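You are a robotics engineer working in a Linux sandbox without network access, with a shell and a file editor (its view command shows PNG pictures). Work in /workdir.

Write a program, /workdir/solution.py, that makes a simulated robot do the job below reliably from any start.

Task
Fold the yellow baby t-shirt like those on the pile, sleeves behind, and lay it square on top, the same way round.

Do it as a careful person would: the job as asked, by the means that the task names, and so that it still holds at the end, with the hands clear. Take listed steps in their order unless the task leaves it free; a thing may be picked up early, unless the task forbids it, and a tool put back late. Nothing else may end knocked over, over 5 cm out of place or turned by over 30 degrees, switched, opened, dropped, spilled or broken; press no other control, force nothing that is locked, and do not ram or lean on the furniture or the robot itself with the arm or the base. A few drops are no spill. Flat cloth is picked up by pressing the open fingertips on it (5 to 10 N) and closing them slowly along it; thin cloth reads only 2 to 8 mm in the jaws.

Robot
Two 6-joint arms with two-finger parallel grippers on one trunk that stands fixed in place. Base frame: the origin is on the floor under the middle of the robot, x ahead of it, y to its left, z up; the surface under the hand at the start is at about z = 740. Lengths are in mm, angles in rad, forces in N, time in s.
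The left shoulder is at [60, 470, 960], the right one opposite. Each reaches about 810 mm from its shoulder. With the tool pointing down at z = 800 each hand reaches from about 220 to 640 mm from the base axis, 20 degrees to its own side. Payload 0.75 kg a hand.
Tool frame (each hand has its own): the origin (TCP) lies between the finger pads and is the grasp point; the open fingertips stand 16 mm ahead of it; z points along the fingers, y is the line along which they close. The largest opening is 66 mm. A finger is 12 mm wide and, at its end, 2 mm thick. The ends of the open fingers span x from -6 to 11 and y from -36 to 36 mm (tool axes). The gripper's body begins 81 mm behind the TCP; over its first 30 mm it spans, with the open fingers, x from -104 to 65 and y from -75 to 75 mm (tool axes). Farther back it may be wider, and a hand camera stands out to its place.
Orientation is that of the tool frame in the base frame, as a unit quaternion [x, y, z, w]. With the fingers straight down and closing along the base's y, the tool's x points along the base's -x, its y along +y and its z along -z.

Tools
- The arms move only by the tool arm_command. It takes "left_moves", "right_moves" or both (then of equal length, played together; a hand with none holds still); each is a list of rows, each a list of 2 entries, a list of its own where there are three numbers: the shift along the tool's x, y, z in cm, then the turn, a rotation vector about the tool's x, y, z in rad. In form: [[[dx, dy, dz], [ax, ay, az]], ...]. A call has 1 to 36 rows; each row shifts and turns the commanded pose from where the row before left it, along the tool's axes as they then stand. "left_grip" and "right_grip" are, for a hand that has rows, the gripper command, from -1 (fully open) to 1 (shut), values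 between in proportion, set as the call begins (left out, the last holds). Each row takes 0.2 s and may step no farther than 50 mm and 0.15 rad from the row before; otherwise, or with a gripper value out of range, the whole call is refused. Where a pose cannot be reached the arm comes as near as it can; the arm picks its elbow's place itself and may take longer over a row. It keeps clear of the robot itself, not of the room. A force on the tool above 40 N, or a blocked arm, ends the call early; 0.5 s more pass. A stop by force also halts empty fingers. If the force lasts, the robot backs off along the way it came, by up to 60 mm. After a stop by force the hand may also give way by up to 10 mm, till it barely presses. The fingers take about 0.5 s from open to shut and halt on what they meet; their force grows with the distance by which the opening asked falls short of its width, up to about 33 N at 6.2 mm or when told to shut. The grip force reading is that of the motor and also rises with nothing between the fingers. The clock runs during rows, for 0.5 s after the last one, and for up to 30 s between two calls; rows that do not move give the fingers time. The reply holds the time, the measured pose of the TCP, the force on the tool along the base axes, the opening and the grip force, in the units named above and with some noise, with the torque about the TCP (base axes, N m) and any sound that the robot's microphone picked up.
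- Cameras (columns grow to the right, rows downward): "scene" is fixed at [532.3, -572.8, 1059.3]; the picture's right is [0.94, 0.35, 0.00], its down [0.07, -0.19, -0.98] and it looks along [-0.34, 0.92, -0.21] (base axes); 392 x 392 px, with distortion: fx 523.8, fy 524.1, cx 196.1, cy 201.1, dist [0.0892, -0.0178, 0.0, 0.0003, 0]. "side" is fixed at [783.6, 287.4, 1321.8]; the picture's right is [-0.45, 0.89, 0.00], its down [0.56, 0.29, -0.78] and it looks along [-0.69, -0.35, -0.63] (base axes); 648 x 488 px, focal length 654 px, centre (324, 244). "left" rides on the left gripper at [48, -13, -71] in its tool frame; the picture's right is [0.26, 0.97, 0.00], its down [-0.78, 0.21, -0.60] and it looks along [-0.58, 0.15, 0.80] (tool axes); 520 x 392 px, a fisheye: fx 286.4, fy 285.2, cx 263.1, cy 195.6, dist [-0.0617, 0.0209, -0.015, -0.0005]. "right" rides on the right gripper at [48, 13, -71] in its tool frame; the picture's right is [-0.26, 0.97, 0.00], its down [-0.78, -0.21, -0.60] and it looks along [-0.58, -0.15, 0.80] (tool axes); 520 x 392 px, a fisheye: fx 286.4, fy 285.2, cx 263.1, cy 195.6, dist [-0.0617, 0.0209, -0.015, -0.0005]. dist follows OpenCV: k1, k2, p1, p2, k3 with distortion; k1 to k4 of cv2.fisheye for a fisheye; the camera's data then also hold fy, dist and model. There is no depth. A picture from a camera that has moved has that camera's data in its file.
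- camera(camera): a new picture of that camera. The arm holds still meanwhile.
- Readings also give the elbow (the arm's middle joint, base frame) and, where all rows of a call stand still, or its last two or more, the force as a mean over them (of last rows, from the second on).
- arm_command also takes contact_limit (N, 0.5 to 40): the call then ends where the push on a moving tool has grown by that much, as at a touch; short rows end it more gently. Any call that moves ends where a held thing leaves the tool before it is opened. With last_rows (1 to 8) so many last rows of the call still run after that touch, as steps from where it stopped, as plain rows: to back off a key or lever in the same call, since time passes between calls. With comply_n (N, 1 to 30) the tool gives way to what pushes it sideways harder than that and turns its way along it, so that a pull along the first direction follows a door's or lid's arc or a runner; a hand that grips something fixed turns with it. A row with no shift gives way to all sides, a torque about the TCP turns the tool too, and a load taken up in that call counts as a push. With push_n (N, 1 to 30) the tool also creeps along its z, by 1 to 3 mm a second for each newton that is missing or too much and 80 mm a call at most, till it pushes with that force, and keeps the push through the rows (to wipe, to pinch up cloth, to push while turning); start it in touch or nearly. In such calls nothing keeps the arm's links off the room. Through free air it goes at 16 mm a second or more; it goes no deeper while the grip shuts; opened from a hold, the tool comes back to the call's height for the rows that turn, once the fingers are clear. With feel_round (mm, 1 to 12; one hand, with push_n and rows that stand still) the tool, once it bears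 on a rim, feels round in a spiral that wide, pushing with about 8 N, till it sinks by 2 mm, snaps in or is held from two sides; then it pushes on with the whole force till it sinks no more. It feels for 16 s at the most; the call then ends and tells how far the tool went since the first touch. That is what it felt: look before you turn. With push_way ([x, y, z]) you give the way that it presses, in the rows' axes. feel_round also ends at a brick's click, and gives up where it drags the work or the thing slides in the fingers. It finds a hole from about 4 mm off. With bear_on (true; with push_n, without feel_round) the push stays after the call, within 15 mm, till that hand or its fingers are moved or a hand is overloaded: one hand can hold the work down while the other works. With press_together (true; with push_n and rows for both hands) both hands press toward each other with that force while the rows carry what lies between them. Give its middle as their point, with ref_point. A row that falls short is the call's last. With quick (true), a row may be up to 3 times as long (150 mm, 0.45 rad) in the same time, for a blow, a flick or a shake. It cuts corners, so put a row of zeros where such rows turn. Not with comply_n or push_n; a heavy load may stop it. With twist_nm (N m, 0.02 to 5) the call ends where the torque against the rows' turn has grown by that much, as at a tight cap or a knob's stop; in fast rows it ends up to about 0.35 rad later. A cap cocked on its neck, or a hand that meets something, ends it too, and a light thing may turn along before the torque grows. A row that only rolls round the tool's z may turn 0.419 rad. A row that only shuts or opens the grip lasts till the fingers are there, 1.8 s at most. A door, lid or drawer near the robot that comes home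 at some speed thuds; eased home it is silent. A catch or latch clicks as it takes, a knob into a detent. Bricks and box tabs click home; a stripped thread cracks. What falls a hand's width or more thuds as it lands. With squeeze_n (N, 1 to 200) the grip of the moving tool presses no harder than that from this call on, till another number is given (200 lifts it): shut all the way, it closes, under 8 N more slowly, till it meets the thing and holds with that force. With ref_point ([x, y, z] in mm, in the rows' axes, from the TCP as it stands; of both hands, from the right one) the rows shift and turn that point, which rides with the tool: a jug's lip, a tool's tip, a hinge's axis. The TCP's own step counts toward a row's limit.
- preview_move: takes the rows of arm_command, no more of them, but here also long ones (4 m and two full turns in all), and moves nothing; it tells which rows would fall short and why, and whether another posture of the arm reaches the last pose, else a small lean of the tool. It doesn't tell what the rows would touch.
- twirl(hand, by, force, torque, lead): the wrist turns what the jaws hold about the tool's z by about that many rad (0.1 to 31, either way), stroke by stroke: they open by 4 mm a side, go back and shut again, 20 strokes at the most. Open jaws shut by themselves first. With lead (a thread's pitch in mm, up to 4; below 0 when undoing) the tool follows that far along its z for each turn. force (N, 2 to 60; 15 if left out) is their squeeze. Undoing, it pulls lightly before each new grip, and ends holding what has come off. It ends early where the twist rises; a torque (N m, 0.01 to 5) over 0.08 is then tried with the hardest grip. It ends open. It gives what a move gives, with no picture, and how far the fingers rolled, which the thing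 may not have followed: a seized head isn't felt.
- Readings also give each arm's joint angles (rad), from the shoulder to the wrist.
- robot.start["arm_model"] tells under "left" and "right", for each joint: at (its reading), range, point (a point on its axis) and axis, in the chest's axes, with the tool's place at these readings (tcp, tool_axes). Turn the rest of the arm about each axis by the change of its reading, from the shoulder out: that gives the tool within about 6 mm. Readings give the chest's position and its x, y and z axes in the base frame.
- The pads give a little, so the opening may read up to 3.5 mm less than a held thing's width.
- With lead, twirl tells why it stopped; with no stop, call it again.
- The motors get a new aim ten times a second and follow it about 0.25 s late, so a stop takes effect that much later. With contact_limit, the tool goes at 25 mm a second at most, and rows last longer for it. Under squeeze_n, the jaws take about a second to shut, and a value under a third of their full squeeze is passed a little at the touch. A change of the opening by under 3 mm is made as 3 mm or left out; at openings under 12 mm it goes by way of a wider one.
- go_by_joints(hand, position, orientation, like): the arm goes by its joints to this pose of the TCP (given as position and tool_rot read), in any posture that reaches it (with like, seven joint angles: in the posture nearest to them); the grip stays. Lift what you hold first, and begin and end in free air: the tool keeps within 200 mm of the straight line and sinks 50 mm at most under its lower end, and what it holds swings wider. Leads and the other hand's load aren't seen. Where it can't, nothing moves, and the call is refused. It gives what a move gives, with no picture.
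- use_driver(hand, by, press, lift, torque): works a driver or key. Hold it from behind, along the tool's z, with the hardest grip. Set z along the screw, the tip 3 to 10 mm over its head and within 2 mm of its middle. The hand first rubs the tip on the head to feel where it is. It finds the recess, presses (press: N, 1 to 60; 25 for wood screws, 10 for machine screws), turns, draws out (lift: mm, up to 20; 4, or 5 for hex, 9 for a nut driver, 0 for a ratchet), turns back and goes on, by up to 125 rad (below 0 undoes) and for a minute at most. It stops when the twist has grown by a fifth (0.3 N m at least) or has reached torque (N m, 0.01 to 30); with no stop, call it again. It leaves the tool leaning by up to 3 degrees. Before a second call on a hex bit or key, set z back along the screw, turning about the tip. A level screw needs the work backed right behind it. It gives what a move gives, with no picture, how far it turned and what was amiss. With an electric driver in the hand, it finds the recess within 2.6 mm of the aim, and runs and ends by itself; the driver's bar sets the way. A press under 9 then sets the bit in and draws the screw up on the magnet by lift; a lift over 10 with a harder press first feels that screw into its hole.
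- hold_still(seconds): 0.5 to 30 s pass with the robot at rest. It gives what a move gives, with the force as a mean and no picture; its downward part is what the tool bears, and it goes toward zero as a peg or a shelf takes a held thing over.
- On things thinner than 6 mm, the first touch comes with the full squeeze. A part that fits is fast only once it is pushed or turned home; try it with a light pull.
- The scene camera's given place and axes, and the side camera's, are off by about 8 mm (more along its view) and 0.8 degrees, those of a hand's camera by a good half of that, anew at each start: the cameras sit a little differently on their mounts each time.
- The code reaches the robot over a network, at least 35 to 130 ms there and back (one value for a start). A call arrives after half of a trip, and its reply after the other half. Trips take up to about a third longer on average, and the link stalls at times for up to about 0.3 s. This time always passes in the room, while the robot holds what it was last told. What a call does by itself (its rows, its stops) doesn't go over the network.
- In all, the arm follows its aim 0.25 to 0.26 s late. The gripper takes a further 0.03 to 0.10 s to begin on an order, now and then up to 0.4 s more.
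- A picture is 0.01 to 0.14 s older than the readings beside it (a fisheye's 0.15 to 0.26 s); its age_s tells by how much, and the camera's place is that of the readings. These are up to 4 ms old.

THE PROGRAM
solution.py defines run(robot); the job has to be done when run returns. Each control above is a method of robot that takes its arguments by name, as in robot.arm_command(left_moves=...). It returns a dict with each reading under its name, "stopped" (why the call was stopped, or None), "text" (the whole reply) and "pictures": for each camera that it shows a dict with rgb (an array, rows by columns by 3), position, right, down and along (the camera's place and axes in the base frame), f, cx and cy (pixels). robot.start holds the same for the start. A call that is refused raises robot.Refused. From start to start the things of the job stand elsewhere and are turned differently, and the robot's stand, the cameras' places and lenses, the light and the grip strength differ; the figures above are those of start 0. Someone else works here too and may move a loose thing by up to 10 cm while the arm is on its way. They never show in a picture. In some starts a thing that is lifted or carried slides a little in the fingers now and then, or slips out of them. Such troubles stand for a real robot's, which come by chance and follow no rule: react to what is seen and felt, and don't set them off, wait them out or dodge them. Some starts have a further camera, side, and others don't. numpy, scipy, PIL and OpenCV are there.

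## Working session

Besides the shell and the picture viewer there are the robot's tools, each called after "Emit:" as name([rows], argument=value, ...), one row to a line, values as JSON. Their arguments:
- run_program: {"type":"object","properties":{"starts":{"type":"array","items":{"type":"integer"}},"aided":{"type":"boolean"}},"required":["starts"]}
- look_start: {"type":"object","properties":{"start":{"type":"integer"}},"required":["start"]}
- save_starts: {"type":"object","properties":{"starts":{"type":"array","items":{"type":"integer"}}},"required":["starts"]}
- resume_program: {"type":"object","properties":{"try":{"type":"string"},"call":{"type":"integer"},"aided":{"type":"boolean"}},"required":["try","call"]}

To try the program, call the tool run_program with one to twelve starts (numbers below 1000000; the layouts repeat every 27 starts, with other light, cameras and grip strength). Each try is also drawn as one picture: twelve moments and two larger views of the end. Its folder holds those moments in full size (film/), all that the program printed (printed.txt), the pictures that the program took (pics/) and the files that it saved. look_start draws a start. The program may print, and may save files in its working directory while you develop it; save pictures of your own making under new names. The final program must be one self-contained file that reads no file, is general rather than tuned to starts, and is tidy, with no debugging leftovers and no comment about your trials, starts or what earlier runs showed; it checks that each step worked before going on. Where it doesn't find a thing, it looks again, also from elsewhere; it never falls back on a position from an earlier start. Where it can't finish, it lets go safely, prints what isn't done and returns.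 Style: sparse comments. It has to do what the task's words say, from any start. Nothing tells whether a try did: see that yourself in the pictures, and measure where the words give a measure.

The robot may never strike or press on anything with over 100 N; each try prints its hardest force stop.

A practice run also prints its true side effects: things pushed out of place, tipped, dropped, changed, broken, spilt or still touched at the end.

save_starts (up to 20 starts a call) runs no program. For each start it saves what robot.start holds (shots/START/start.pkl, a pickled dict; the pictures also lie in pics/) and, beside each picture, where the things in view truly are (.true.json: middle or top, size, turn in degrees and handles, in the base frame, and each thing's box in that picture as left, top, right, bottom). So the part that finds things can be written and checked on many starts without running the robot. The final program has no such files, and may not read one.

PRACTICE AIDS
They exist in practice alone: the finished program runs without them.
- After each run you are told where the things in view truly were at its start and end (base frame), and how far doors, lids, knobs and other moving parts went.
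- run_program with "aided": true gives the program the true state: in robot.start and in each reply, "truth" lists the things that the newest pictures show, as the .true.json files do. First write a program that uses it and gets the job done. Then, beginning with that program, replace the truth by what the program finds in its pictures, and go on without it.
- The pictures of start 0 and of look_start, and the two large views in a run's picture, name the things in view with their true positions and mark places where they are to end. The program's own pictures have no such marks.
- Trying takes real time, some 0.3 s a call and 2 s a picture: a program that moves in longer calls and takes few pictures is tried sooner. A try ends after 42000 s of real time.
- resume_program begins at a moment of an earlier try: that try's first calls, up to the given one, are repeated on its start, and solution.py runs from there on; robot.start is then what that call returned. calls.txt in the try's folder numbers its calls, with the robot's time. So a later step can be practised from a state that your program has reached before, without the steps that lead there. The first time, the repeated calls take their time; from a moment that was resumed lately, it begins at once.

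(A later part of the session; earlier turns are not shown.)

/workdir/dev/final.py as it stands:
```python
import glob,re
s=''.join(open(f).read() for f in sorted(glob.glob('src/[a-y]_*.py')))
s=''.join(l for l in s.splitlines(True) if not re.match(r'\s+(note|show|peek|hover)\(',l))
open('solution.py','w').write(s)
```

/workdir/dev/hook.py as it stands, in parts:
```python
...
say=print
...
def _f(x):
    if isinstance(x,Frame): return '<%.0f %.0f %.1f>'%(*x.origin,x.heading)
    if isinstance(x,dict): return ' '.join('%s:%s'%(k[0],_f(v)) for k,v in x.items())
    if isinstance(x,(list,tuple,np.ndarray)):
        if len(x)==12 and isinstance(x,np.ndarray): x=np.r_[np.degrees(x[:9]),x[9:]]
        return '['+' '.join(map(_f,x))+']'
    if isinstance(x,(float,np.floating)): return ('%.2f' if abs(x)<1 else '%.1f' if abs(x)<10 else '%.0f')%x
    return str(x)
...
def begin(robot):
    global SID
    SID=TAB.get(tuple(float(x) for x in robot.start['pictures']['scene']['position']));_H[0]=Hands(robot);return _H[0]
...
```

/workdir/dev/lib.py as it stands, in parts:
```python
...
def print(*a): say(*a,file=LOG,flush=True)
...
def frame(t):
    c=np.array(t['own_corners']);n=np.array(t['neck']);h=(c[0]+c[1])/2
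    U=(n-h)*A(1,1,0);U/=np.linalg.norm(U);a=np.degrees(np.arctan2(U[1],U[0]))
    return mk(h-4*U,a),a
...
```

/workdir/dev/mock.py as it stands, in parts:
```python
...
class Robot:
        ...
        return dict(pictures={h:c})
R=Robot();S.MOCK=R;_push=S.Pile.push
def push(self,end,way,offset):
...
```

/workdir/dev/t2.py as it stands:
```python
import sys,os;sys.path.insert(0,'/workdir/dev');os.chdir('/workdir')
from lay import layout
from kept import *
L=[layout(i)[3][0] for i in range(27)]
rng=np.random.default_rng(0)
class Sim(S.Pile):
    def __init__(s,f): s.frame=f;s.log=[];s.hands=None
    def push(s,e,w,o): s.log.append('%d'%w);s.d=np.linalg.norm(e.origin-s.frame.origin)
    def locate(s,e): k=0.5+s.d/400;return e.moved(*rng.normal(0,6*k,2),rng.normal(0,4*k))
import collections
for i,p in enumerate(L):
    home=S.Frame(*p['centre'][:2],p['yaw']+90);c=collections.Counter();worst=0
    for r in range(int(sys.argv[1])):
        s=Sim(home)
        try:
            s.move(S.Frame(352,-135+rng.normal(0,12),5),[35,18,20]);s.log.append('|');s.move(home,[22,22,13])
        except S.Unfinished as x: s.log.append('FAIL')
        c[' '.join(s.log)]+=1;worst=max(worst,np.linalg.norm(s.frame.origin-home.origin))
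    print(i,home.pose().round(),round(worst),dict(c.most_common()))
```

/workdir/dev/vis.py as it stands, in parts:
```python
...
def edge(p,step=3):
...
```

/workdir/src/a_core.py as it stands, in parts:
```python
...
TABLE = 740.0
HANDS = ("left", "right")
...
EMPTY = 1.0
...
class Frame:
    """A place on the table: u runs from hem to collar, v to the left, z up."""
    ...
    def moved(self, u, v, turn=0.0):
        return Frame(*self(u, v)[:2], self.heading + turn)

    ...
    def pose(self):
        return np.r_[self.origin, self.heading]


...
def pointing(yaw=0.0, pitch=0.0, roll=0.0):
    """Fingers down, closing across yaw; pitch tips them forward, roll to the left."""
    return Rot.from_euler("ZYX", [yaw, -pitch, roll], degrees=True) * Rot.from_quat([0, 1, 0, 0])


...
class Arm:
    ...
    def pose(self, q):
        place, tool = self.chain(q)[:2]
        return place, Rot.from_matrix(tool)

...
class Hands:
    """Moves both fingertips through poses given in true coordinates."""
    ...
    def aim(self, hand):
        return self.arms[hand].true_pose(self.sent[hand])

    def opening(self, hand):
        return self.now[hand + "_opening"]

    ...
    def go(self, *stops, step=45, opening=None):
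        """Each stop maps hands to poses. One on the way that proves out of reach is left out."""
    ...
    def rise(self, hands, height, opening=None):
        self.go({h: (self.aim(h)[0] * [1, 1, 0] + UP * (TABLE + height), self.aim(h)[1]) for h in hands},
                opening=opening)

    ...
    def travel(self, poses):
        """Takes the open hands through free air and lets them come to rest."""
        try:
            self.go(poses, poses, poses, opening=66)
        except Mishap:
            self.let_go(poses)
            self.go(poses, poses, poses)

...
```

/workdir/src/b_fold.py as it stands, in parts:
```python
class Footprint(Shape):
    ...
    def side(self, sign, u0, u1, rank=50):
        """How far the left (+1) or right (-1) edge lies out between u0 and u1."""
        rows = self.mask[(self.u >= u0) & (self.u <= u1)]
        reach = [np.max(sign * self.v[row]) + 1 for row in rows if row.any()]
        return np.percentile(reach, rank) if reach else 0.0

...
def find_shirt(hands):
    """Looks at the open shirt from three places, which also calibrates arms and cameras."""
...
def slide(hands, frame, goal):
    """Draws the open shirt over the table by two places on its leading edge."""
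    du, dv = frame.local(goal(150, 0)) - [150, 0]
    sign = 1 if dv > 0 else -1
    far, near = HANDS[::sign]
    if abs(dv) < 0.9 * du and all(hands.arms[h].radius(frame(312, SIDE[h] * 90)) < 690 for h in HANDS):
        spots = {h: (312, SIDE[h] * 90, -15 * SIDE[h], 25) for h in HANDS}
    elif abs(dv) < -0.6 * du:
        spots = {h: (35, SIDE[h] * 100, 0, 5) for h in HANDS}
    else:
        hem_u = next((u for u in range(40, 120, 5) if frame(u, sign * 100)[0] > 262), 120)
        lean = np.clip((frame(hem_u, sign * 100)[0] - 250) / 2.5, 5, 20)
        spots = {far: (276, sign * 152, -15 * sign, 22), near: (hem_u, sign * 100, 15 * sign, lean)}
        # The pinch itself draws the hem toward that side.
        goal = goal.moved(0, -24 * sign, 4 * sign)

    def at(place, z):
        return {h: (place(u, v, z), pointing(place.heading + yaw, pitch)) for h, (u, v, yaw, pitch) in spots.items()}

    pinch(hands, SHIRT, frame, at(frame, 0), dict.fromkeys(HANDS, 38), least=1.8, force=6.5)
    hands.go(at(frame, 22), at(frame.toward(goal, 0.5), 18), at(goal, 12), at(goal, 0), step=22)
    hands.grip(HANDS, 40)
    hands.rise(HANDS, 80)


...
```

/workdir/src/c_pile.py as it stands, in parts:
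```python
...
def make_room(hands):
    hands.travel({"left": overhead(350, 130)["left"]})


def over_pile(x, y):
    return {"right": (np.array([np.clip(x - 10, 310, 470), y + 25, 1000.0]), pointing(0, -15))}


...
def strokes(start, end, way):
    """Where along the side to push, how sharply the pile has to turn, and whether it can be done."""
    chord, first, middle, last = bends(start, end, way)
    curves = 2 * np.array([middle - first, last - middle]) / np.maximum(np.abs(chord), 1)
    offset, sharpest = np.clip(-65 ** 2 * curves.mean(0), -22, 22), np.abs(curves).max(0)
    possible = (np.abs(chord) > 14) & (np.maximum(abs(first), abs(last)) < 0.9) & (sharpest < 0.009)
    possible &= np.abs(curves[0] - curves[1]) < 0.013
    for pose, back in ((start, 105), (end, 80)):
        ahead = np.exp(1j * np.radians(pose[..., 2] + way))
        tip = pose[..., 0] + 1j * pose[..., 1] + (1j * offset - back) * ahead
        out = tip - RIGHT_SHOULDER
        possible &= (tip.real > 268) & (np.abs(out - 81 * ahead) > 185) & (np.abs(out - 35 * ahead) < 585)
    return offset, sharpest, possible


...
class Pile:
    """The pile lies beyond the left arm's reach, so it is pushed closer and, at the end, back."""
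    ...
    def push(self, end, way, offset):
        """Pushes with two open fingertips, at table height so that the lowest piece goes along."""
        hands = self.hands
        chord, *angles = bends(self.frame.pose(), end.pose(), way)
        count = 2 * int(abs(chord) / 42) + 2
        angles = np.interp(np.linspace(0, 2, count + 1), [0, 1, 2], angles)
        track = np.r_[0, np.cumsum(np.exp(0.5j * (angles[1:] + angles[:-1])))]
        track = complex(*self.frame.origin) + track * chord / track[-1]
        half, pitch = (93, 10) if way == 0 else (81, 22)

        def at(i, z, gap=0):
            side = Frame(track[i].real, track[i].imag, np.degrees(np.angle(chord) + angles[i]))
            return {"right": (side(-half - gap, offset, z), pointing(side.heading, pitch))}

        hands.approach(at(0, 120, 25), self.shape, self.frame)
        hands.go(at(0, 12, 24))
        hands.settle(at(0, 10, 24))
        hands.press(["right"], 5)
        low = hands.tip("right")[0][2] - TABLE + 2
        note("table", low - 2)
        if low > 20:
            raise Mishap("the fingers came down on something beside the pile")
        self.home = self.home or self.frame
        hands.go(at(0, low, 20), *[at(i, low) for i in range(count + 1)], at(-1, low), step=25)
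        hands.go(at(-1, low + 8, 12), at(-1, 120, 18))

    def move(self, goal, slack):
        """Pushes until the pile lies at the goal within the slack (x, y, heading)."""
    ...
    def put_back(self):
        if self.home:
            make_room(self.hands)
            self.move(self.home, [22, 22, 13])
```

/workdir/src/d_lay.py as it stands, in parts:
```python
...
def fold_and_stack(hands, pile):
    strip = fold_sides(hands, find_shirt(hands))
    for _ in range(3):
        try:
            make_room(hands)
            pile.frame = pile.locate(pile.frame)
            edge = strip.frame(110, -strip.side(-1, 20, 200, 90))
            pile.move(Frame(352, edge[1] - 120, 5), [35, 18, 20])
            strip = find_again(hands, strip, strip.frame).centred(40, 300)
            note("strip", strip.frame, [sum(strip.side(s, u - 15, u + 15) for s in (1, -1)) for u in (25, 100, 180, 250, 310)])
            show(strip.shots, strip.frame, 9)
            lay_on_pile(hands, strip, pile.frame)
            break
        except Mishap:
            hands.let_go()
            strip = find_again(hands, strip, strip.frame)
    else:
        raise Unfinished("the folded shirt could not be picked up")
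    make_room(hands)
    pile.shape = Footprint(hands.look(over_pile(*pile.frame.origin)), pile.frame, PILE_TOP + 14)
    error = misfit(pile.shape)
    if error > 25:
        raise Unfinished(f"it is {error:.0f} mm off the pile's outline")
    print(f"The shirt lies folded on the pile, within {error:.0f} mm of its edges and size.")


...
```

```bash
cd /workdir && python3 - <<'E'
def sub(f,a,b):
    s=open(f).read();assert s.count(a)==1,(f,a,s.count(a));open(f,'w').write(s.replace(a,b))
C='src/c_pile.py'
sub(C,'''        half, pitch = (93, 10) if way == 0 else (81, 22)
''','''        half, yaw, pitch = {0: (93, 0, 10), 180: (81, 180, -22)}.get(way, (81, 0, 22))
''')
sub(C,'pointing(side.heading, pitch)','pointing(side.heading + yaw, pitch)')
s=open('dev/mock.py').read();i=s.index('R=Robot()')
open('dev/mockpush.py','w').write(s[:i]+'''
rng=np.random.default_rng(i);import collections;c=collections.Counter()
S.Hands.approach=lambda s,p,*a:s.travel(p)
class Sim(S.Pile):
    def push(s,e,w,o): s.log.append(str(w));s.d=np.linalg.norm(e.origin-s.frame.origin);S.Pile.push(s,e,w,o);s.ends.append(e.pose().round().tolist())
    def locate(s,e): s.hands.travel(S.over_pile(*e.origin));k=0.5+s.d/400;return e.moved(*rng.normal(0,6*k,2),rng.normal(0,4*k))
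for r in range(6):
    R=Robot();s=Sim(S.Hands(R));s.frame=R.pile;s.log=[];s.ends=[]
    s.move(S.Frame(352,-135+rng.normal(0,14),5),[35,18,20]);s.log.append('|');s.put_back();c[' '.join(s.log)]+=1
print(i,dict(c),s.ends[0])
''')
E
python3 dev/final.py; for s in $(seq 0 26); do python3 dev/mockpush.py $s 2>&1 | tail -3; done
```

```text
0 {'90 | -90': 6} [342.0, -130.0, 1.0]
1 {'90 | -90': 6} [352.0, -126.0, 9.0]
2 {'90 | -90': 6} [352.0, -131.0, 5.0]
3 {'90 | -90': 5, '90 -90 | -90': 1} [352.0, -148.0, 5.0]
4 {'90 | -90': 6} [352.0, -121.0, 5.0]
5 {'90 | -90': 6} [352.0, -141.0, 5.0]
6 {'90 90 | -90 -90': 1, '90 | -90': 5} [352.0, -107.0, 5.0]
7 {'90 | -90': 6} [352.0, -146.0, 5.0]
8 {'90 | -90': 5, '90 | -90 90': 1} [352.0, -113.0, 5.0]
9 {'90 | -90': 6} [352.0, -127.0, 5.0]
10 {'90 | -90': 6} [352.0, -113.0, 5.0]
11 {'90 | -90': 6} [352.0, -139.0, 5.0]
12 {'90 | -90': 6} [362.0, -133.0, 13.0]
13 {'90 | -90': 6} [352.0, -120.0, 5.0]
14 {'90 | -90': 5, '90 | -90 -90 90': 1} [352.0, -116.0, 5.0]
15 {'90 | -90': 6} [377.0, -148.0, 9.0]
16 {'90 | -90': 6} [352.0, -139.0, 5.0]
17 {'90 | -90': 6} [352.0, -133.0, 5.0]
18 {'90 | -90': 5, '90 -90 | -90': 1} [352.0, -127.0, 5.0]
19 {'90 | -90': 5, '180 -90 90 | -90 -90 90': 1} [362.0, -113.0, 13.0]
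20 {'90 | -90': 4, '90 | -90 0': 1, '90 90 | -90 90': 1} [352.0, -141.0, 5.0]
21 {'90 | -90': 6} [347.0, -137.0, 5.0]
22 {'90 | -90': 6} [347.0, -116.0, 5.0]
23 {'90 | -90': 6} [352.0, -152.0, 5.0]
24 {'90 | -90': 6} [352.0, -140.0, 5.0]
25 {'90 | -90': 6} [352.0, -128.0, 5.0]
  File "/workdir/solution.py", line 743, in plan_push
    raise Unfinished("the pile cannot be pushed from any side")
S.Unfinished: the pile cannot be pushed from any side
```

```bash
cd /workdir && python3 - <<'E'
def sub(f,a,b):
    s=open(f).read();assert s.count(a)==1,(f,a,s.count(a));open(f,'w').write(s.replace(a,b))
C='src/c_pile.py';D='src/d_lay.py'
sub(C,'(np.abs(out - 35 * ahead) < 585)','(np.abs(out) < 595)')
sub(D,'Frame(352, edge[1] - 120, 5)','Frame(352, min(edge[1] - 120, -128), 5)')
E
sed -i 's/-135+rng.normal(0,14)/min(-128,-140+rng.normal(0,14))/; s/range(6)/range(10)/; s/,s.ends\[0\])/)/' dev/mockpush.py; python3 dev/final.py; for s in $(seq 0 26); do python3 dev/mockpush.py $s 2>&1 | tail -3; done | grep -v "{'90 | -90': 10}"; python3 dev/mock.py 20 | tail -3; python3 dev/t2.py 60 | grep -c FAIL
```

```text
3 {'90 | -90': 9, '90 -90 | -90': 1}
5 {'90 | -90': 9, '90 -90 | -90': 1}
14 {'90 | -90': 9, '90 | -90 -90 90': 1}
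15 {'90 180 | -90 90': 3, '90 | -90': 7}
18 {'90 | -90': 9, '90 -90 | -90': 1}
19 {'90 -90 90 | -90 -90 90': 1, '90 | -90': 3, '90 180 | -90 -90 90': 3, '90 -90 90 | -90 0': 1, '90 180 | -90 0': 2}
20 {'90 | -90': 7, '90 | -90 0': 1, '90 90 | -90 90': 1, '90 | -90 -90 90': 1}
push 90; The shirt lies folded on the pile, within 8 mm of its edges and size.
push -90; calls 64 worst 0.1 pile off [0. 2. 0.] tips z [1032, 1009]
0
```

```bash
cd /workdir && sed -i 's/Frame(352, min(edge\[1\] - 120, -128), 5), \[35, 18, 20\]/Frame(358, min(edge[1] - 120, -128), 5), [42, 18, 20]/' src/d_lay.py && sed -i 's/Frame(352/Frame(358/; s/\[35,18,20\]/[42,18,20]/' dev/mockpush.py dev/t2.py && python3 dev/final.py; for s in 0 7 15 19 21; do python3 dev/mockpush.py $s 2>&1 | tail -3; done
cat > dev/e10.py <<'E'

def run(robot):
    hands=begin(robot);find_shirt(hands);make_room(hands);pile=Pile(hands);pile.frame=home=pile.locate(None)
    pile.move(home.moved(-55,0),[15,15,13]);say(_f(home),_f(pile.frame));pile.put_back();say(_f(pile.frame))
E
python3 dev/mk2.py dev/e10.py
```

```text
0 {'90 | -90': 10}
7 {'90 | -90': 10}
15 {'90 | -90': 10}
19 {'90 | -90': 9, '90 180 | -90 0': 1}
21 {'90 | -90': 10}
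```

Emit:
run_program(starts=[19,6], aided=true)

```text
start 19: the program ran to its end; ended at 42 s after 34 calls; force stops 0; side effects: none; picture: runs/031_start19/film.png
truly, at the start (base frame, mm): baby t-shirt middle [498.0, -95.0, 742.0], its own corners (two of the hem, then the upper outer ends) [[306.0, 27.0, 742.0], [326.0, -242.0, 744.0], [600.0, -297.0, 743.0], [570.0, 120.0, 743.0]], the middle of its top edge [658.0, -83.0, 742.0], 100% lying open; folded baby t-shirt middle [460.0, -364.0, 770.0], turned -109.0 degrees; folded baby t-shirt middle [454.0, -378.0, 750.0], turned -112.0 degrees
truly, at the end (base frame, mm): baby t-shirt middle [498.0, -95.0, 742.0], its own corners (two of the hem, then the upper outer ends) [[306.0, 27.0, 742.0], [326.0, -242.0, 744.0], [600.0, -297.0, 743.0], [570.0, 120.0, 743.0]], the middle of its top edge [658.0, -83.0, 742.0], 100% lying open; folded baby t-shirt middle [461.0, -364.0, 770.0], turned -107.0 degrees; folded baby t-shirt middle [456.0, -381.0, 750.0], turned -107.0 degrees
<465 -369 -17.8> <404 -348 -13.5>
<466 -369 -15.9>

start 6: the program ran to its end; ended at 56 s after 40 calls; force stops 0; side effects: none; picture: runs/031_start6/film.png
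truly, at the start (base frame, mm): baby t-shirt middle [472.0, -38.0, 742.0], its own corners (two of the hem, then the upper outer ends) [[270.0, 64.0, 742.0], [315.0, -201.0, 744.0], [593.0, -230.0, 743.0], [523.0, 182.0, 743.0]], the middle of its top edge [630.0, -12.0, 742.0], 100% lying open; folded baby t-shirt middle [422.0, -416.0, 770.0], turned -94.0 degrees; folded baby t-shirt middle [418.0, -429.0, 750.0], turned -97.0 degrees
truly, at the end (base frame, mm): baby t-shirt middle [472.0, -38.0, 742.0], its own corners (two of the hem, then the upper outer ends) [[270.0, 64.0, 742.0], [315.0, -201.0, 744.0], [593.0, -230.0, 743.0], [523.0, 182.0, 743.0]], the middle of its top edge [630.0, -12.0, 742.0], 100% lying open; folded baby t-shirt middle [424.0, -418.0, 770.0], turned -90.0 degrees; folded baby t-shirt middle [425.0, -422.0, 750.0], turned -90.0 degrees
<430 -417 -1.9> <364 -415 0.9>
<432 -420 1.6>
```

```bash
cd /workdir && grep -h -E "## (push|table|pile|hover)|reach" runs/031*/log.txt | cut -c1-200
```

```text
## pile 0.68 <465 -369 -17.8>
## push <412 -352 -17.8> 180 -0.00
## hover green 1.0 [-3.1 -2.8] 1.5
## table -1.4
## pile 0.69 <404 -348 -13.5>
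## push <465 -369 -17.8> 0 5.0
## hover green 0.64 [-3.1 3.3] -1.2
## table 1.2
## pile 0.69 <466 -369 -15.9>
## pile 0.67 <430 -417 -1.9>
## push <375 -415 -1.9> 180 -0.00
## hover green 1.0 [0.75 -2.1] 1.4
## table 4.8
## pile 0.68 <364 -415 0.9>
## push <390 -577 2.1> -90 -0.54
## hover green 0.48 [2.2 3.2] 2.0
## table 5.8
## pile 0.69 <386 -576 -2.9>
## push <430 -417 -1.9> 90 -0.43
## hover green 0.65 [-1.9 1.7] -0.78
## table 7.0
## pile 0.68 <432 -420 1.6>
```

```bash
cd /workdir && python3 dev/final.py && sed -n '/^class Hands/,/^# -* seeing/p' solution.py | sed -n '14,135p'; grep -n -i -E "start [0-9]|trial|earlier|debug|note\(|show\(|open\(" solution.py
```

```text
        return self.arms[hand].true_pose(self.joints(hand))

    def aim(self, hand):
        return self.arms[hand].true_pose(self.sent[hand])

    def opening(self, hand):
        return self.now[hand + "_opening"]

    def command(self, rows, opening=None, **options):
        """Gives, for each hand that fell short, the row at which that ended the call."""
        for hand in rows:
            options[hand + "_moves"] = rows[hand]
            if opening is not None:
                width = opening[hand] if isinstance(opening, dict) else opening
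                options[hand + "_grip"] = float(np.clip(1 - width / 33, -1, 1))
        self.now = self.robot.arm_command(**options)
        short = {h: int(row) for h, row in re.findall(r"(left|right) hand out of reach\D*(\d+)", self.now["text"])}
        self.sent.update({h: self.joints(h) for h in rows if h in short or self.now["stopped"]})
        if self.now["stopped"]:
            raise Mishap(f"a move was stopped: {self.now['stopped']}")
        return short

    def line(self, hand, q, start, goal, count):
        """Joint readings and rows along a straight line; None if a row is too long."""
        arm, turn = self.arms[hand], (start[1].inv() * goal[1]).as_rotvec()
        joints, rows, (place, rot) = [], [], arm.pose(q)
        excess = max(0, arm.span(*arm.true_pose(q)) - WRIST_REACH)
        for share in np.arange(1, count + 1) / count:
            pose = arm.leaned(start[0] + share * (goal[0] - start[0]), start[1] * Rot.from_rotvec(share * turn),
                              WRIST_REACH + excess * (1 - share))
            q = arm.readings(*pose, q)
            next_place, next_rot = arm.pose(q)
            shift = rot.inv().apply(next_place - next_rot.apply(TIP) - place) + TIP
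            twist = (rot.inv() * next_rot).as_rotvec()
            if np.linalg.norm(shift) > 49 or np.linalg.norm(twist) > 0.145:
                return None
            joints.append(q)
            rows.append([(shift / 10).tolist(), twist.tolist()])
            place, rot = next_place, next_rot
        return joints, rows

    def go(self, *stops, step=45, opening=None):
        """Each stop maps hands to poses. One on the way that proves out of reach is left out."""
        last = {h: self.aim(h) for h in stops[0]}
        joints, rows, begins = {h: [self.sent[h]] for h in last}, {h: [] for h in last}, [0]
        for stop in stops:
            count = max(int(np.linalg.norm(stop[h][0] - last[h][0]) / step) for h in stop) + 1
            while True:
                lines = {h: self.line(h, joints[h][-1], last[h], stop[h], count) for h in stop}
                if all(lines.values()):
                    break
                count += 1 + count // 6
                if count > 100:
                    raise Unfinished("a move is out of the arms' reach")
            for h in stop:
                joints[h] += lines[h][0]
                rows[h] += lines[h][1]
            last = stop
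            begins.append(begins[-1] + count)
        for first in range(0, begins[-1], 36):
            short = self.command({h: rows[h][first:first + 36] for h in rows}, opening)
            done = min(begins[-1], first + min(short.values(), default=36))
            self.sent.update({h: joints[h][done] for h in rows if h not in short})
            if short:
                rest = [stop for stop, begin in zip(stops, begins) if begin >= done]
                if rest:
                    self.go(*rest, step=step)
                elif any(np.linalg.norm(self.aim(h)[0] - last[h][0]) > 30 for h in last):
                    raise Mishap("a hand fell short of its aim")
                return

    def carry(self, *stops, step=20):
        """Goes on to the last pose even after a stop, and tells whether both hands still hold cloth."""
        try:
            self.go(*stops, step=step)
        except Mishap:
            self.go(stops[-1], step=step)
        return all(self.opening(h) > EMPTY for h in HANDS)

    def settle(self, poses):
        """Takes out the level error that the soft joints leave."""
        for hand in poses:
            place, rot = self.aim(hand)
            place[:2] = self.tip(hand)[0][:2]
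            self.sent[hand] = self.arms[hand].readings(place, rot, self.sent[hand])
        self.go(poses)

    def grip(self, hands, opening):
        self.command({h: [STILL] for h in hands}, opening)

    def press(self, hands, force):
        way = np.mean([self.aim(h)[1].inv().apply(-UP) for h in hands], axis=0)
        for count in (8, 4, 4, 4):
            self.command({h: [STILL] * count for h in hands}, push_n=force, push_way=way.tolist())
            if all(self.now[h + "_wrist_force"][2] > 0.75 * force for h in hands):
                break
        for hand in hands:
            place, rot = self.aim(hand)
            place[2] = self.tip(hand)[0][2] - min(12, 1.6 * force)
            self.sent[hand] = self.arms[hand].readings(place, rot, self.sent[hand])

    def rise(self, hands, height, opening=None):
        self.go({h: (self.aim(h)[0] * [1, 1, 0] + UP * (TABLE + height), self.aim(h)[1]) for h in hands},
                opening=opening)

    def let_go(self, hands=HANDS):
        """Opens the fingers and draws them up, whatever the last step left."""
        for opening, height in ((33, 0), (33, 40), (66, 120)):
            aims = {h: self.aim(h) for h in hands}
            try:
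                self.go({h: (place + UP * np.clip(TABLE + 260 - place[2], 0, height), rot)
                         for h, (place, rot) in aims.items()}, opening=opening)
            except (Unfinished, self.robot.Refused):
                continue

    def travel(self, poses):
        """Takes the open hands through free air and lets them come to rest."""
        try:
            self.go(poses, poses, poses, opening=66)
        except Mishap:
            self.let_go(poses)
            self.go(poses, poses, poses)
```

```bash
cd /workdir && python3 - <<'E'
A='src/a_core.py';B='src/b_fold.py'
s=open(A).read();i=s.index('    def rise(');j=s.index('    def travel(')
s=s[:i]+'''    def level(self, hands, lowest=-np.inf, highest=np.inf, opening=None):
        """Moves straight up or down until the fingertips are between these heights over the table."""
        aims = {h: self.aim(h) for h in hands}
        self.go({h: (np.r_[place[:2], np.clip(place[2], TABLE + lowest, TABLE + highest)], rot)
                 for h, (place, rot) in aims.items()}, opening=opening)

    def let_go(self, hands=HANDS):
        """Sets down what the fingers hold, opens them and draws them up, whatever the last step left."""
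        steps = [dict(opening=33), dict(lowest=110), dict(lowest=200, opening=66)]
        if any(EMPTY < self.opening(h) < 20 for h in hands):
            steps.insert(0, dict(highest=60))
        for step in steps:
            try:
                self.level(hands, **step)
            except (Unfinished, self.robot.Refused):
                continue

'''+s[j:]
open(A,'w').write(s)
s=open(B).read();open(B,'w').write(s.replace('hands.rise(HANDS, 80)','hands.level(HANDS, lowest=80)'))
E
python3 dev/final.py; grep -n "rise(" solution.py; for t in "none 0" "stop 7" "slip 47" "refuse 47" "shirt 3"; do echo "$t: $(python3 dev/mock.py 13 $t 2>&1 | tail -6 | tr '\n' ' ' | sed 's/The shirt lies folded on the pile, within/OK/; s/ mm of its edges and size.//')"; done; cp solution.py dev/final_032.py
```

```text
none 0: push 90; OK 8 push -90; calls 63 worst 0.0 pile off [-1.  2.  0.] tips z [1032, 1008] 
stop 7: [stop in ['press', 'pinch', 'slide']] push 90; OK 8 push -90; calls 71 worst 0.0 pile off [-1.  2.  0.] tips z [1032, 1008] 
slip 47: push 90; [slip in ['go', 'carry', 'lay_on_pile']] OK 8 push -90; calls 80 worst 0.0 pile off [-1.  2.  0.] tips z [1032, 1008] 
refuse 47: push 90; [refuse in ['go', 'carry', 'lay_on_pile']] The shirt is not folded neatly on the pile: no. push -90; calls 59 worst 0.0 pile off [-1.  2.  0.] tips z [1032, 1008] 
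shirt 3: [shirt in ['go', 'travel', 'look']] push 90; OK 8 push -90; calls 66 worst 0.1 pile off [-1.  1.  0.] tips z [1032, 1008] 
```

Emit:
run_program(starts=[2700,2702,2704,2706,2709,2711,2713,2714,2717,2720,2722,2724])

```text
start 2700: the program ran to its end; ended at 169 s after 97 calls; force stops 0; side effects: none; picture: runs/032_start2700/film.png
truly, at the start (base frame, mm): baby t-shirt middle [462.0, 69.0, 742.0], its own corners (two of the hem, then the upper outer ends) [[276.0, 199.0, 742.0], [283.0, -70.0, 744.0], [554.0, -138.0, 743.0], [544.0, 280.0, 743.0]], the middle of its top edge [622.0, 73.0, 742.0], 100% lying open; folded baby t-shirt middle [339.0, -351.0, 770.0], turned -54.0 degrees; folded baby t-shirt middle [340.0, -361.0, 750.0], turned -57.0 degrees
truly, at the end (base frame, mm): baby t-shirt middle [339.0, -356.0, 794.0], its own corners (two of the hem, then the upper outer ends) [[380.0, -297.0, 788.0], [412.0, -368.0, 784.0], [385.0, -339.0, 792.0], [405.0, -351.0, 797.0]], the middle of its top edge [415.0, -314.0, 782.0], 28% lying open; folded baby t-shirt middle [343.0, -347.0, 770.0], turned -62.0 degrees; folded baby t-shirt middle [342.0, -348.0, 750.0], turned -63.0 degrees
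The shirt lies folded on the pile, within 8 mm of its edges and size.

start 2702: the program ran to its end; ended at 166 s after 98 calls; force stops 0; side effects: none; picture: runs/032_start2702/film.png
truly, at the start (base frame, mm): baby t-shirt middle [409.0, -41.0, 742.0], its own corners (two of the hem, then the upper outer ends) [[228.0, 95.0, 742.0], [225.0, -174.0, 744.0], [494.0, -251.0, 743.0], [498.0, 167.0, 743.0]], the middle of its top edge [569.0, -42.0, 742.0], 100% lying open; folded baby t-shirt middle [337.0, -366.0, 770.0], turned -61.0 degrees; folded baby t-shirt middle [337.0, -372.0, 750.0], turned -64.0 degrees
truly, at the end (base frame, mm): baby t-shirt middle [334.0, -372.0, 794.0], its own corners (two of the hem, then the upper outer ends) [[385.0, -331.0, 784.0], [399.0, -383.0, 784.0], [383.0, -319.0, 787.0], [404.0, -376.0, 791.0]], the middle of its top edge [415.0, -337.0, 782.0], 28% lying open; folded baby t-shirt middle [338.0, -366.0, 770.0], turned -70.0 degrees; folded baby t-shirt middle [337.0, -365.0, 750.0], turned -71.0 degrees
The shirt lies folded on the pile, within 10 mm of its edges and size.

start 2704: the program ran to its end; ended at 153 s after 85 calls; force stops 0; side effects: none; picture: runs/032_start2704/film.png
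truly, at the start (base frame, mm): baby t-shirt middle [441.0, 34.0, 742.0], its own corners (two of the hem, then the upper outer ends) [[265.0, 176.0, 742.0], [253.0, -93.0, 744.0], [519.0, -179.0, 743.0], [537.0, 239.0, 743.0]], the middle of its top edge [601.0, 27.0, 742.0], 100% lying open; folded baby t-shirt middle [477.0, -348.0, 770.0], turned -72.0 degrees; folded baby t-shirt middle [477.0, -351.0, 750.0], turned -75.0 degrees
truly, at the end (base frame, mm): baby t-shirt middle [477.0, -352.0, 794.0], its own corners (two of the hem, then the upper outer ends) [[525.0, -279.0, 786.0], [524.0, -368.0, 787.0], [536.0, -322.0, 781.0], [535.0, -369.0, 798.0]], the middle of its top edge [565.0, -330.0, 781.0], 29% lying open; folded baby t-shirt middle [476.0, -345.0, 770.0], turned -76.0 degrees; folded baby t-shirt middle [477.0, -343.0, 750.0], turned -78.0 degrees; rubber duck middle [800.0, -410.0, 778.0], turned -125.0 degrees
The shirt lies folded on the pile, within 15 mm of its edges and size.

start 2706: the program ran to its end; ended at 185 s after 102 calls; force stops 0; side effects: none; picture: runs/032_start2706/film.png
truly, at the start (base frame, mm): baby t-shirt middle [471.0, -39.0, 742.0], its own corners (two of the hem, then the upper outer ends) [[270.0, 64.0, 742.0], [314.0, -201.0, 744.0], [593.0, -230.0, 743.0], [523.0, 182.0, 743.0]], the middle of its top edge [630.0, -12.0, 742.0], 100% lying open; folded baby t-shirt middle [422.0, -417.0, 770.0], turned -94.0 degrees; folded baby t-shirt middle [418.0, -429.0, 750.0], turned -97.0 degrees
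truly, at the end (base frame, mm): baby t-shirt middle [411.0, -416.0, 795.0], its own corners (two of the hem, then the upper outer ends) [[489.0, -365.0, 783.0], [443.0, -470.0, 785.0], [443.0, -447.0, 784.0], [468.0, -466.0, 787.0]], the middle of its top edge [506.0, -424.0, 782.0], 27% lying open; folded baby t-shirt middle [418.0, -418.0, 770.0], turned -99.0 degrees; folded baby t-shirt middle [416.0, -426.0, 750.0], turned -100.0 degrees
The shirt lies folded on the pile, within 11 mm of its edges and size.

start 2709: the program ran to its end; ended at 193 s after 111 calls; force stops 0; side effects: none; picture: runs/032_start2709/film.png
truly, at the start (base frame, mm): baby t-shirt middle [393.0, -4.0, 742.0], its own corners (two of the hem, then the upper outer ends) [[188.0, 92.0, 742.0], [242.0, -172.0, 744.0], [521.0, -192.0, 743.0], [438.0, 218.0, 743.0]], the middle of its top edge [551.0, 27.0, 742.0], 100% lying open; folded baby t-shirt middle [401.0, -439.0, 770.0], turned -122.0 degrees; folded baby t-shirt middle [393.0, -444.0, 750.0], turned -125.0 degrees
truly, at the end (base frame, mm): baby t-shirt middle [410.0, -444.0, 792.0], its own corners (two of the hem, then the upper outer ends) [[498.0, -430.0, 786.0], [438.0, -508.0, 786.0], [454.0, -472.0, 786.0], [442.0, -496.0, 798.0]], the middle of its top edge [491.0, -490.0, 780.0], 31% lying open; folded baby t-shirt middle [416.0, -438.0, 770.0], turned -124.0 degrees; folded baby t-shirt middle [412.0, -440.0, 750.0], turned -124.0 degrees
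The shirt lies folded on the pile, within 19 mm of its edges and size.

start 2711: the program ran to its end; ended at 248 s after 179 calls; force stops 0; side effects: none; picture: runs/032_start2711/film.png
truly, at the start (base frame, mm): baby t-shirt middle [414.0, 14.0, 742.0], its own corners (two of the hem, then the upper outer ends) [[235.0, 153.0, 742.0], [229.0, -116.0, 744.0], [496.0, -197.0, 743.0], [506.0, 221.0, 743.0]], the middle of its top edge [574.0, 10.0, 742.0], 100% lying open; folded baby t-shirt middle [405.0, -369.0, 770.0], turned -97.0 degrees; folded baby t-shirt middle [401.0, -383.0, 750.0], turned -100.0 degrees
truly, at the end (base frame, mm): baby t-shirt middle [395.0, -366.0, 794.0], its own corners (two of the hem, then the upper outer ends) [[461.0, -334.0, 782.0], [444.0, -400.0, 785.0], [438.0, -357.0, 792.0], [457.0, -395.0, 781.0]], the middle of its top edge [480.0, -385.0, 782.0], 28% lying open; folded baby t-shirt middle [406.0, -370.0, 770.0], turned -101.0 degrees; folded baby t-shirt middle [404.0, -380.0, 750.0], turned -103.0 degrees; rubber duck middle [750.0, -410.0, 778.0], turned -125.0 degrees
The shirt lies folded on the pile, within 12 mm of its edges and size.

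start 2713: the program ran to its end; ended at 182 s after 104 calls; force stops 0; side effects: none; picture: runs/032_start2713/film.png
truly, at the start (base frame, mm): baby t-shirt middle [445.0, -11.0, 742.0], its own corners (two of the hem, then the upper outer ends) [[249.0, 103.0, 742.0], [278.0, -164.0, 744.0], [555.0, -209.0, 743.0], [509.0, 207.0, 743.0]], the middle of its top edge [605.0, 7.0, 742.0], 100% lying open; folded baby t-shirt middle [467.0, -398.0, 770.0], turned -100.0 degrees; folded baby t-shirt middle [462.0, -414.0, 750.0], turned -103.0 degrees
truly, at the end (base frame, mm): baby t-shirt middle [459.0, -404.0, 794.0], its own corners (two of the hem, then the upper outer ends) [[544.0, -356.0, 788.0], [507.0, -450.0, 787.0], [491.0, -445.0, 790.0], [497.0, -438.0, 803.0]], the middle of its top edge [540.0, -427.0, 782.0], 29% lying open; folded baby t-shirt middle [465.0, -401.0, 770.0], turned -105.0 degrees; folded baby t-shirt middle [463.0, -411.0, 750.0], turned -106.0 degrees; rubber duck middle [800.0, -460.0, 778.0], turned -125.0 degrees
The shirt lies folded on the pile, within 8 mm of its edges and size.

start 2714: the program ran to its end; ended at 199 s after 113 calls; force stops 0; side effects: none; picture: runs/032_start2714/film.png
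truly, at the start (base frame, mm): baby t-shirt middle [384.0, -84.0, 742.0], its own corners (two of the hem, then the upper outer ends) [[223.0, 76.0, 742.0], [184.0, -190.0, 744.0], [440.0, -303.0, 743.0], [501.0, 110.0, 743.0]], the middle of its top edge [543.0, -107.0, 742.0], 100% lying open; folded baby t-shirt middle [456.0, -505.0, 770.0], turned -119.0 degrees; folded baby t-shirt middle [449.0, -512.0, 750.0], turned -121.0 degrees
truly, at the end (base frame, mm): baby t-shirt middle [458.0, -496.0, 797.0], its own corners (two of the hem, then the upper outer ends) [[513.0, -466.0, 783.0], [461.0, -541.0, 785.0], [500.0, -535.0, 792.0], [513.0, -515.0, 789.0]], the middle of its top edge [548.0, -536.0, 783.0], 29% lying open; folded baby t-shirt middle [457.0, -503.0, 770.0], turned -124.0 degrees; folded baby t-shirt middle [457.0, -502.0, 750.0], turned -123.0 degrees; rubber duck middle [750.0, -560.0, 778.0], turned -125.0 degrees; cotton bud pot middle [740.0, -700.0, 787.0], turned -70.0 degrees
The shirt lies folded on the pile, within 19 mm of its edges and size.

start 2717: the program ran to its end; ended at 177 s after 106 calls; force stops 0; side effects: none; picture: runs/032_start2717/film.png
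truly, at the start (base frame, mm): baby t-shirt middle [397.0, -93.0, 742.0], its own corners (two of the hem, then the upper outer ends) [[211.0, 37.0, 742.0], [218.0, -232.0, 744.0], [489.0, -299.0, 743.0], [479.0, 118.0, 743.0]], the middle of its top edge [557.0, -89.0, 742.0], 100% lying open; folded baby t-shirt middle [390.0, -401.0, 770.0], turned -51.0 degrees; folded baby t-shirt middle [391.0, -411.0, 750.0], turned -54.0 degrees
truly, at the end (base frame, mm): baby t-shirt middle [389.0, -412.0, 795.0], its own corners (two of the hem, then the upper outer ends) [[416.0, -362.0, 787.0], [449.0, -398.0, 786.0], [439.0, -362.0, 781.0], [456.0, -413.0, 795.0]], the middle of its top edge [464.0, -363.0, 782.0], 27% lying open; folded baby t-shirt middle [385.0, -399.0, 770.0], turned -56.0 degrees; folded baby t-shirt middle [384.0, -404.0, 750.0], turned -58.0 degrees
The shirt lies folded on the pile, within 16 mm of its edges and size.

start 2720: the program ran to its end; ended at 165 s after 98 calls; force stops 0; side effects: none; picture: runs/032_start2720/film.png
truly, at the start (base frame, mm): baby t-shirt middle [457.0, -86.0, 742.0], its own corners (two of the hem, then the upper outer ends) [[244.0, -10.0, 742.0], [322.0, -268.0, 744.0], [602.0, -261.0, 743.0], [480.0, 139.0, 743.0]], the middle of its top edge [611.0, -39.0, 742.0], 100% lying open; folded baby t-shirt middle [518.0, -491.0, 770.0], turned -87.0 degrees; folded baby t-shirt middle [516.0, -499.0, 750.0], turned -90.0 degrees
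truly, at the end (base frame, mm): baby t-shirt middle [512.0, -493.0, 794.0], its own corners (two of the hem, then the upper outer ends) [[562.0, -405.0, 800.0], [560.0, -536.0, 791.0], [557.0, -469.0, 782.0], [580.0, -523.0, 783.0]], the middle of its top edge [604.0, -511.0, 779.0], 30% lying open; folded baby t-shirt middle [515.0, -489.0, 770.0], turned -92.0 degrees; folded baby t-shirt middle [512.0, -492.0, 750.0], turned -92.0 degrees
The shirt lies folded on the pile, within 17 mm of its edges and size.

start 2722: the program ran to its end; ended at 191 s after 111 calls; force stops 0; side effects: none; picture: runs/032_start2722/film.png
truly, at the start (base frame, mm): baby t-shirt middle [381.0, 123.0, 742.0], its own corners (two of the hem, then the upper outer ends) [[184.0, 237.0, 742.0], [215.0, -31.0, 744.0], [491.0, -74.0, 743.0], [444.0, 341.0, 743.0]], the middle of its top edge [540.0, 142.0, 742.0], 100% lying open; folded baby t-shirt middle [322.0, -308.0, 770.0], turned -75.0 degrees; folded baby t-shirt middle [323.0, -311.0, 750.0], turned -78.0 degrees; pack of baby wipes middle [730.0, 480.0, 766.0], turned -96.0 degrees
truly, at the end (base frame, mm): baby t-shirt middle [327.0, -314.0, 795.0], its own corners (two of the hem, then the upper outer ends) [[356.0, -254.0, 794.0], [377.0, -362.0, 788.0], [379.0, -323.0, 784.0], [388.0, -306.0, 797.0]], the middle of its top edge [416.0, -288.0, 781.0], 31% lying open; folded baby t-shirt middle [329.0, -308.0, 770.0], turned -79.0 degrees; folded baby t-shirt middle [329.0, -305.0, 750.0], turned -80.0 degrees
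The shirt lies folded on the pile, within 20 mm of its edges and size.

start 2724: the program ran to its end; ended at 188 s after 103 calls; force stops 0; side effects: none; picture: runs/032_start2724/film.png
truly, at the start (base frame, mm): baby t-shirt middle [449.0, -60.0, 742.0], its own corners (two of the hem, then the upper outer ends) [[227.0, -18.0, 742.0], [345.0, -260.0, 744.0], [620.0, -209.0, 743.0], [436.0, 167.0, 743.0]], the middle of its top edge [594.0, 11.0, 742.0], 100% lying open; folded baby t-shirt middle [344.0, -444.0, 770.0], turned -96.0 degrees; folded baby t-shirt middle [339.0, -458.0, 750.0], turned -99.0 degrees
truly, at the end (base frame, mm): baby t-shirt middle [330.0, -444.0, 793.0], its own corners (two of the hem, then the upper outer ends) [[406.0, -408.0, 792.0], [370.0, -506.0, 789.0], [382.0, -483.0, 787.0], [402.0, -448.0, 789.0]], the middle of its top edge [421.0, -454.0, 782.0], 31% lying open; folded baby t-shirt middle [337.0, -448.0, 770.0], turned -104.0 degrees; folded baby t-shirt middle [339.0, -452.0, 750.0], turned -102.0 degrees
The shirt lies folded on the pile, within 20 mm of its edges and size.
```

```bash
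cd /workdir; ls runs | tail -15; ls runs/032_start2720 runs/032_start2720/film runs/032_start2720/pics; wc -l solution.py; cmp solution.py dev/final_032.py && echo same
```

```text
030_start99
031_start19
031_start6
032_start2700
032_start2702
032_start2704
032_start2706
032_start2709
032_start2711
032_start2713
032_start2714
032_start2717
032_start2720
032_start2722
032_start2724
runs/032_start2720:
calls.txt
film
film.png
pics
printed.txt
solution.py

runs/032_start2720/film:
00_0s.png
01_12s.png
02_29s.png
03_41s.png
04_53s.png
05_70s.png
06_90s.png
07_106s.png
08_120s.png
09_137s.png
10_155s.png
11_165s.png

runs/032_start2720/pics:
000_left.json
000_left.png
000_right.json
000_right.png
000_scene.json
000_scene.png
000_side.json
000_side.png
002_left.json
002_left.png
003_right.json
003_right.png
006_left.json
006_left.png
007_right.json
007_right.png
009_left.json
009_left.png
010_right.json
010_right.png
013_left.json
013_left.png
014_right.json
014_right.png
025_left.json
025_left.png
026_right.json
026_right.png
028_right.json
028_right.png
029_left.json
029_left.png
047_left.json
047_left.png
048_right.json
048_right.png
051_left.json
051_left.png
052_right.json
052_right.png
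063_left.json
063_left.png
064_right.json
064_right.png
068_right.json
068_right.png
070_right.json
070_right.png
073_right.json
073_right.png
081_right.json
081_right.png
084_left.json
084_left.png
085_right.json
085_right.png
087_left.json
087_left.png
088_right.json
088_right.png
108_right.json
108_right.png
111_right.json
111_right.png
120_right.json
120_right.png
885 solution.py
same
```

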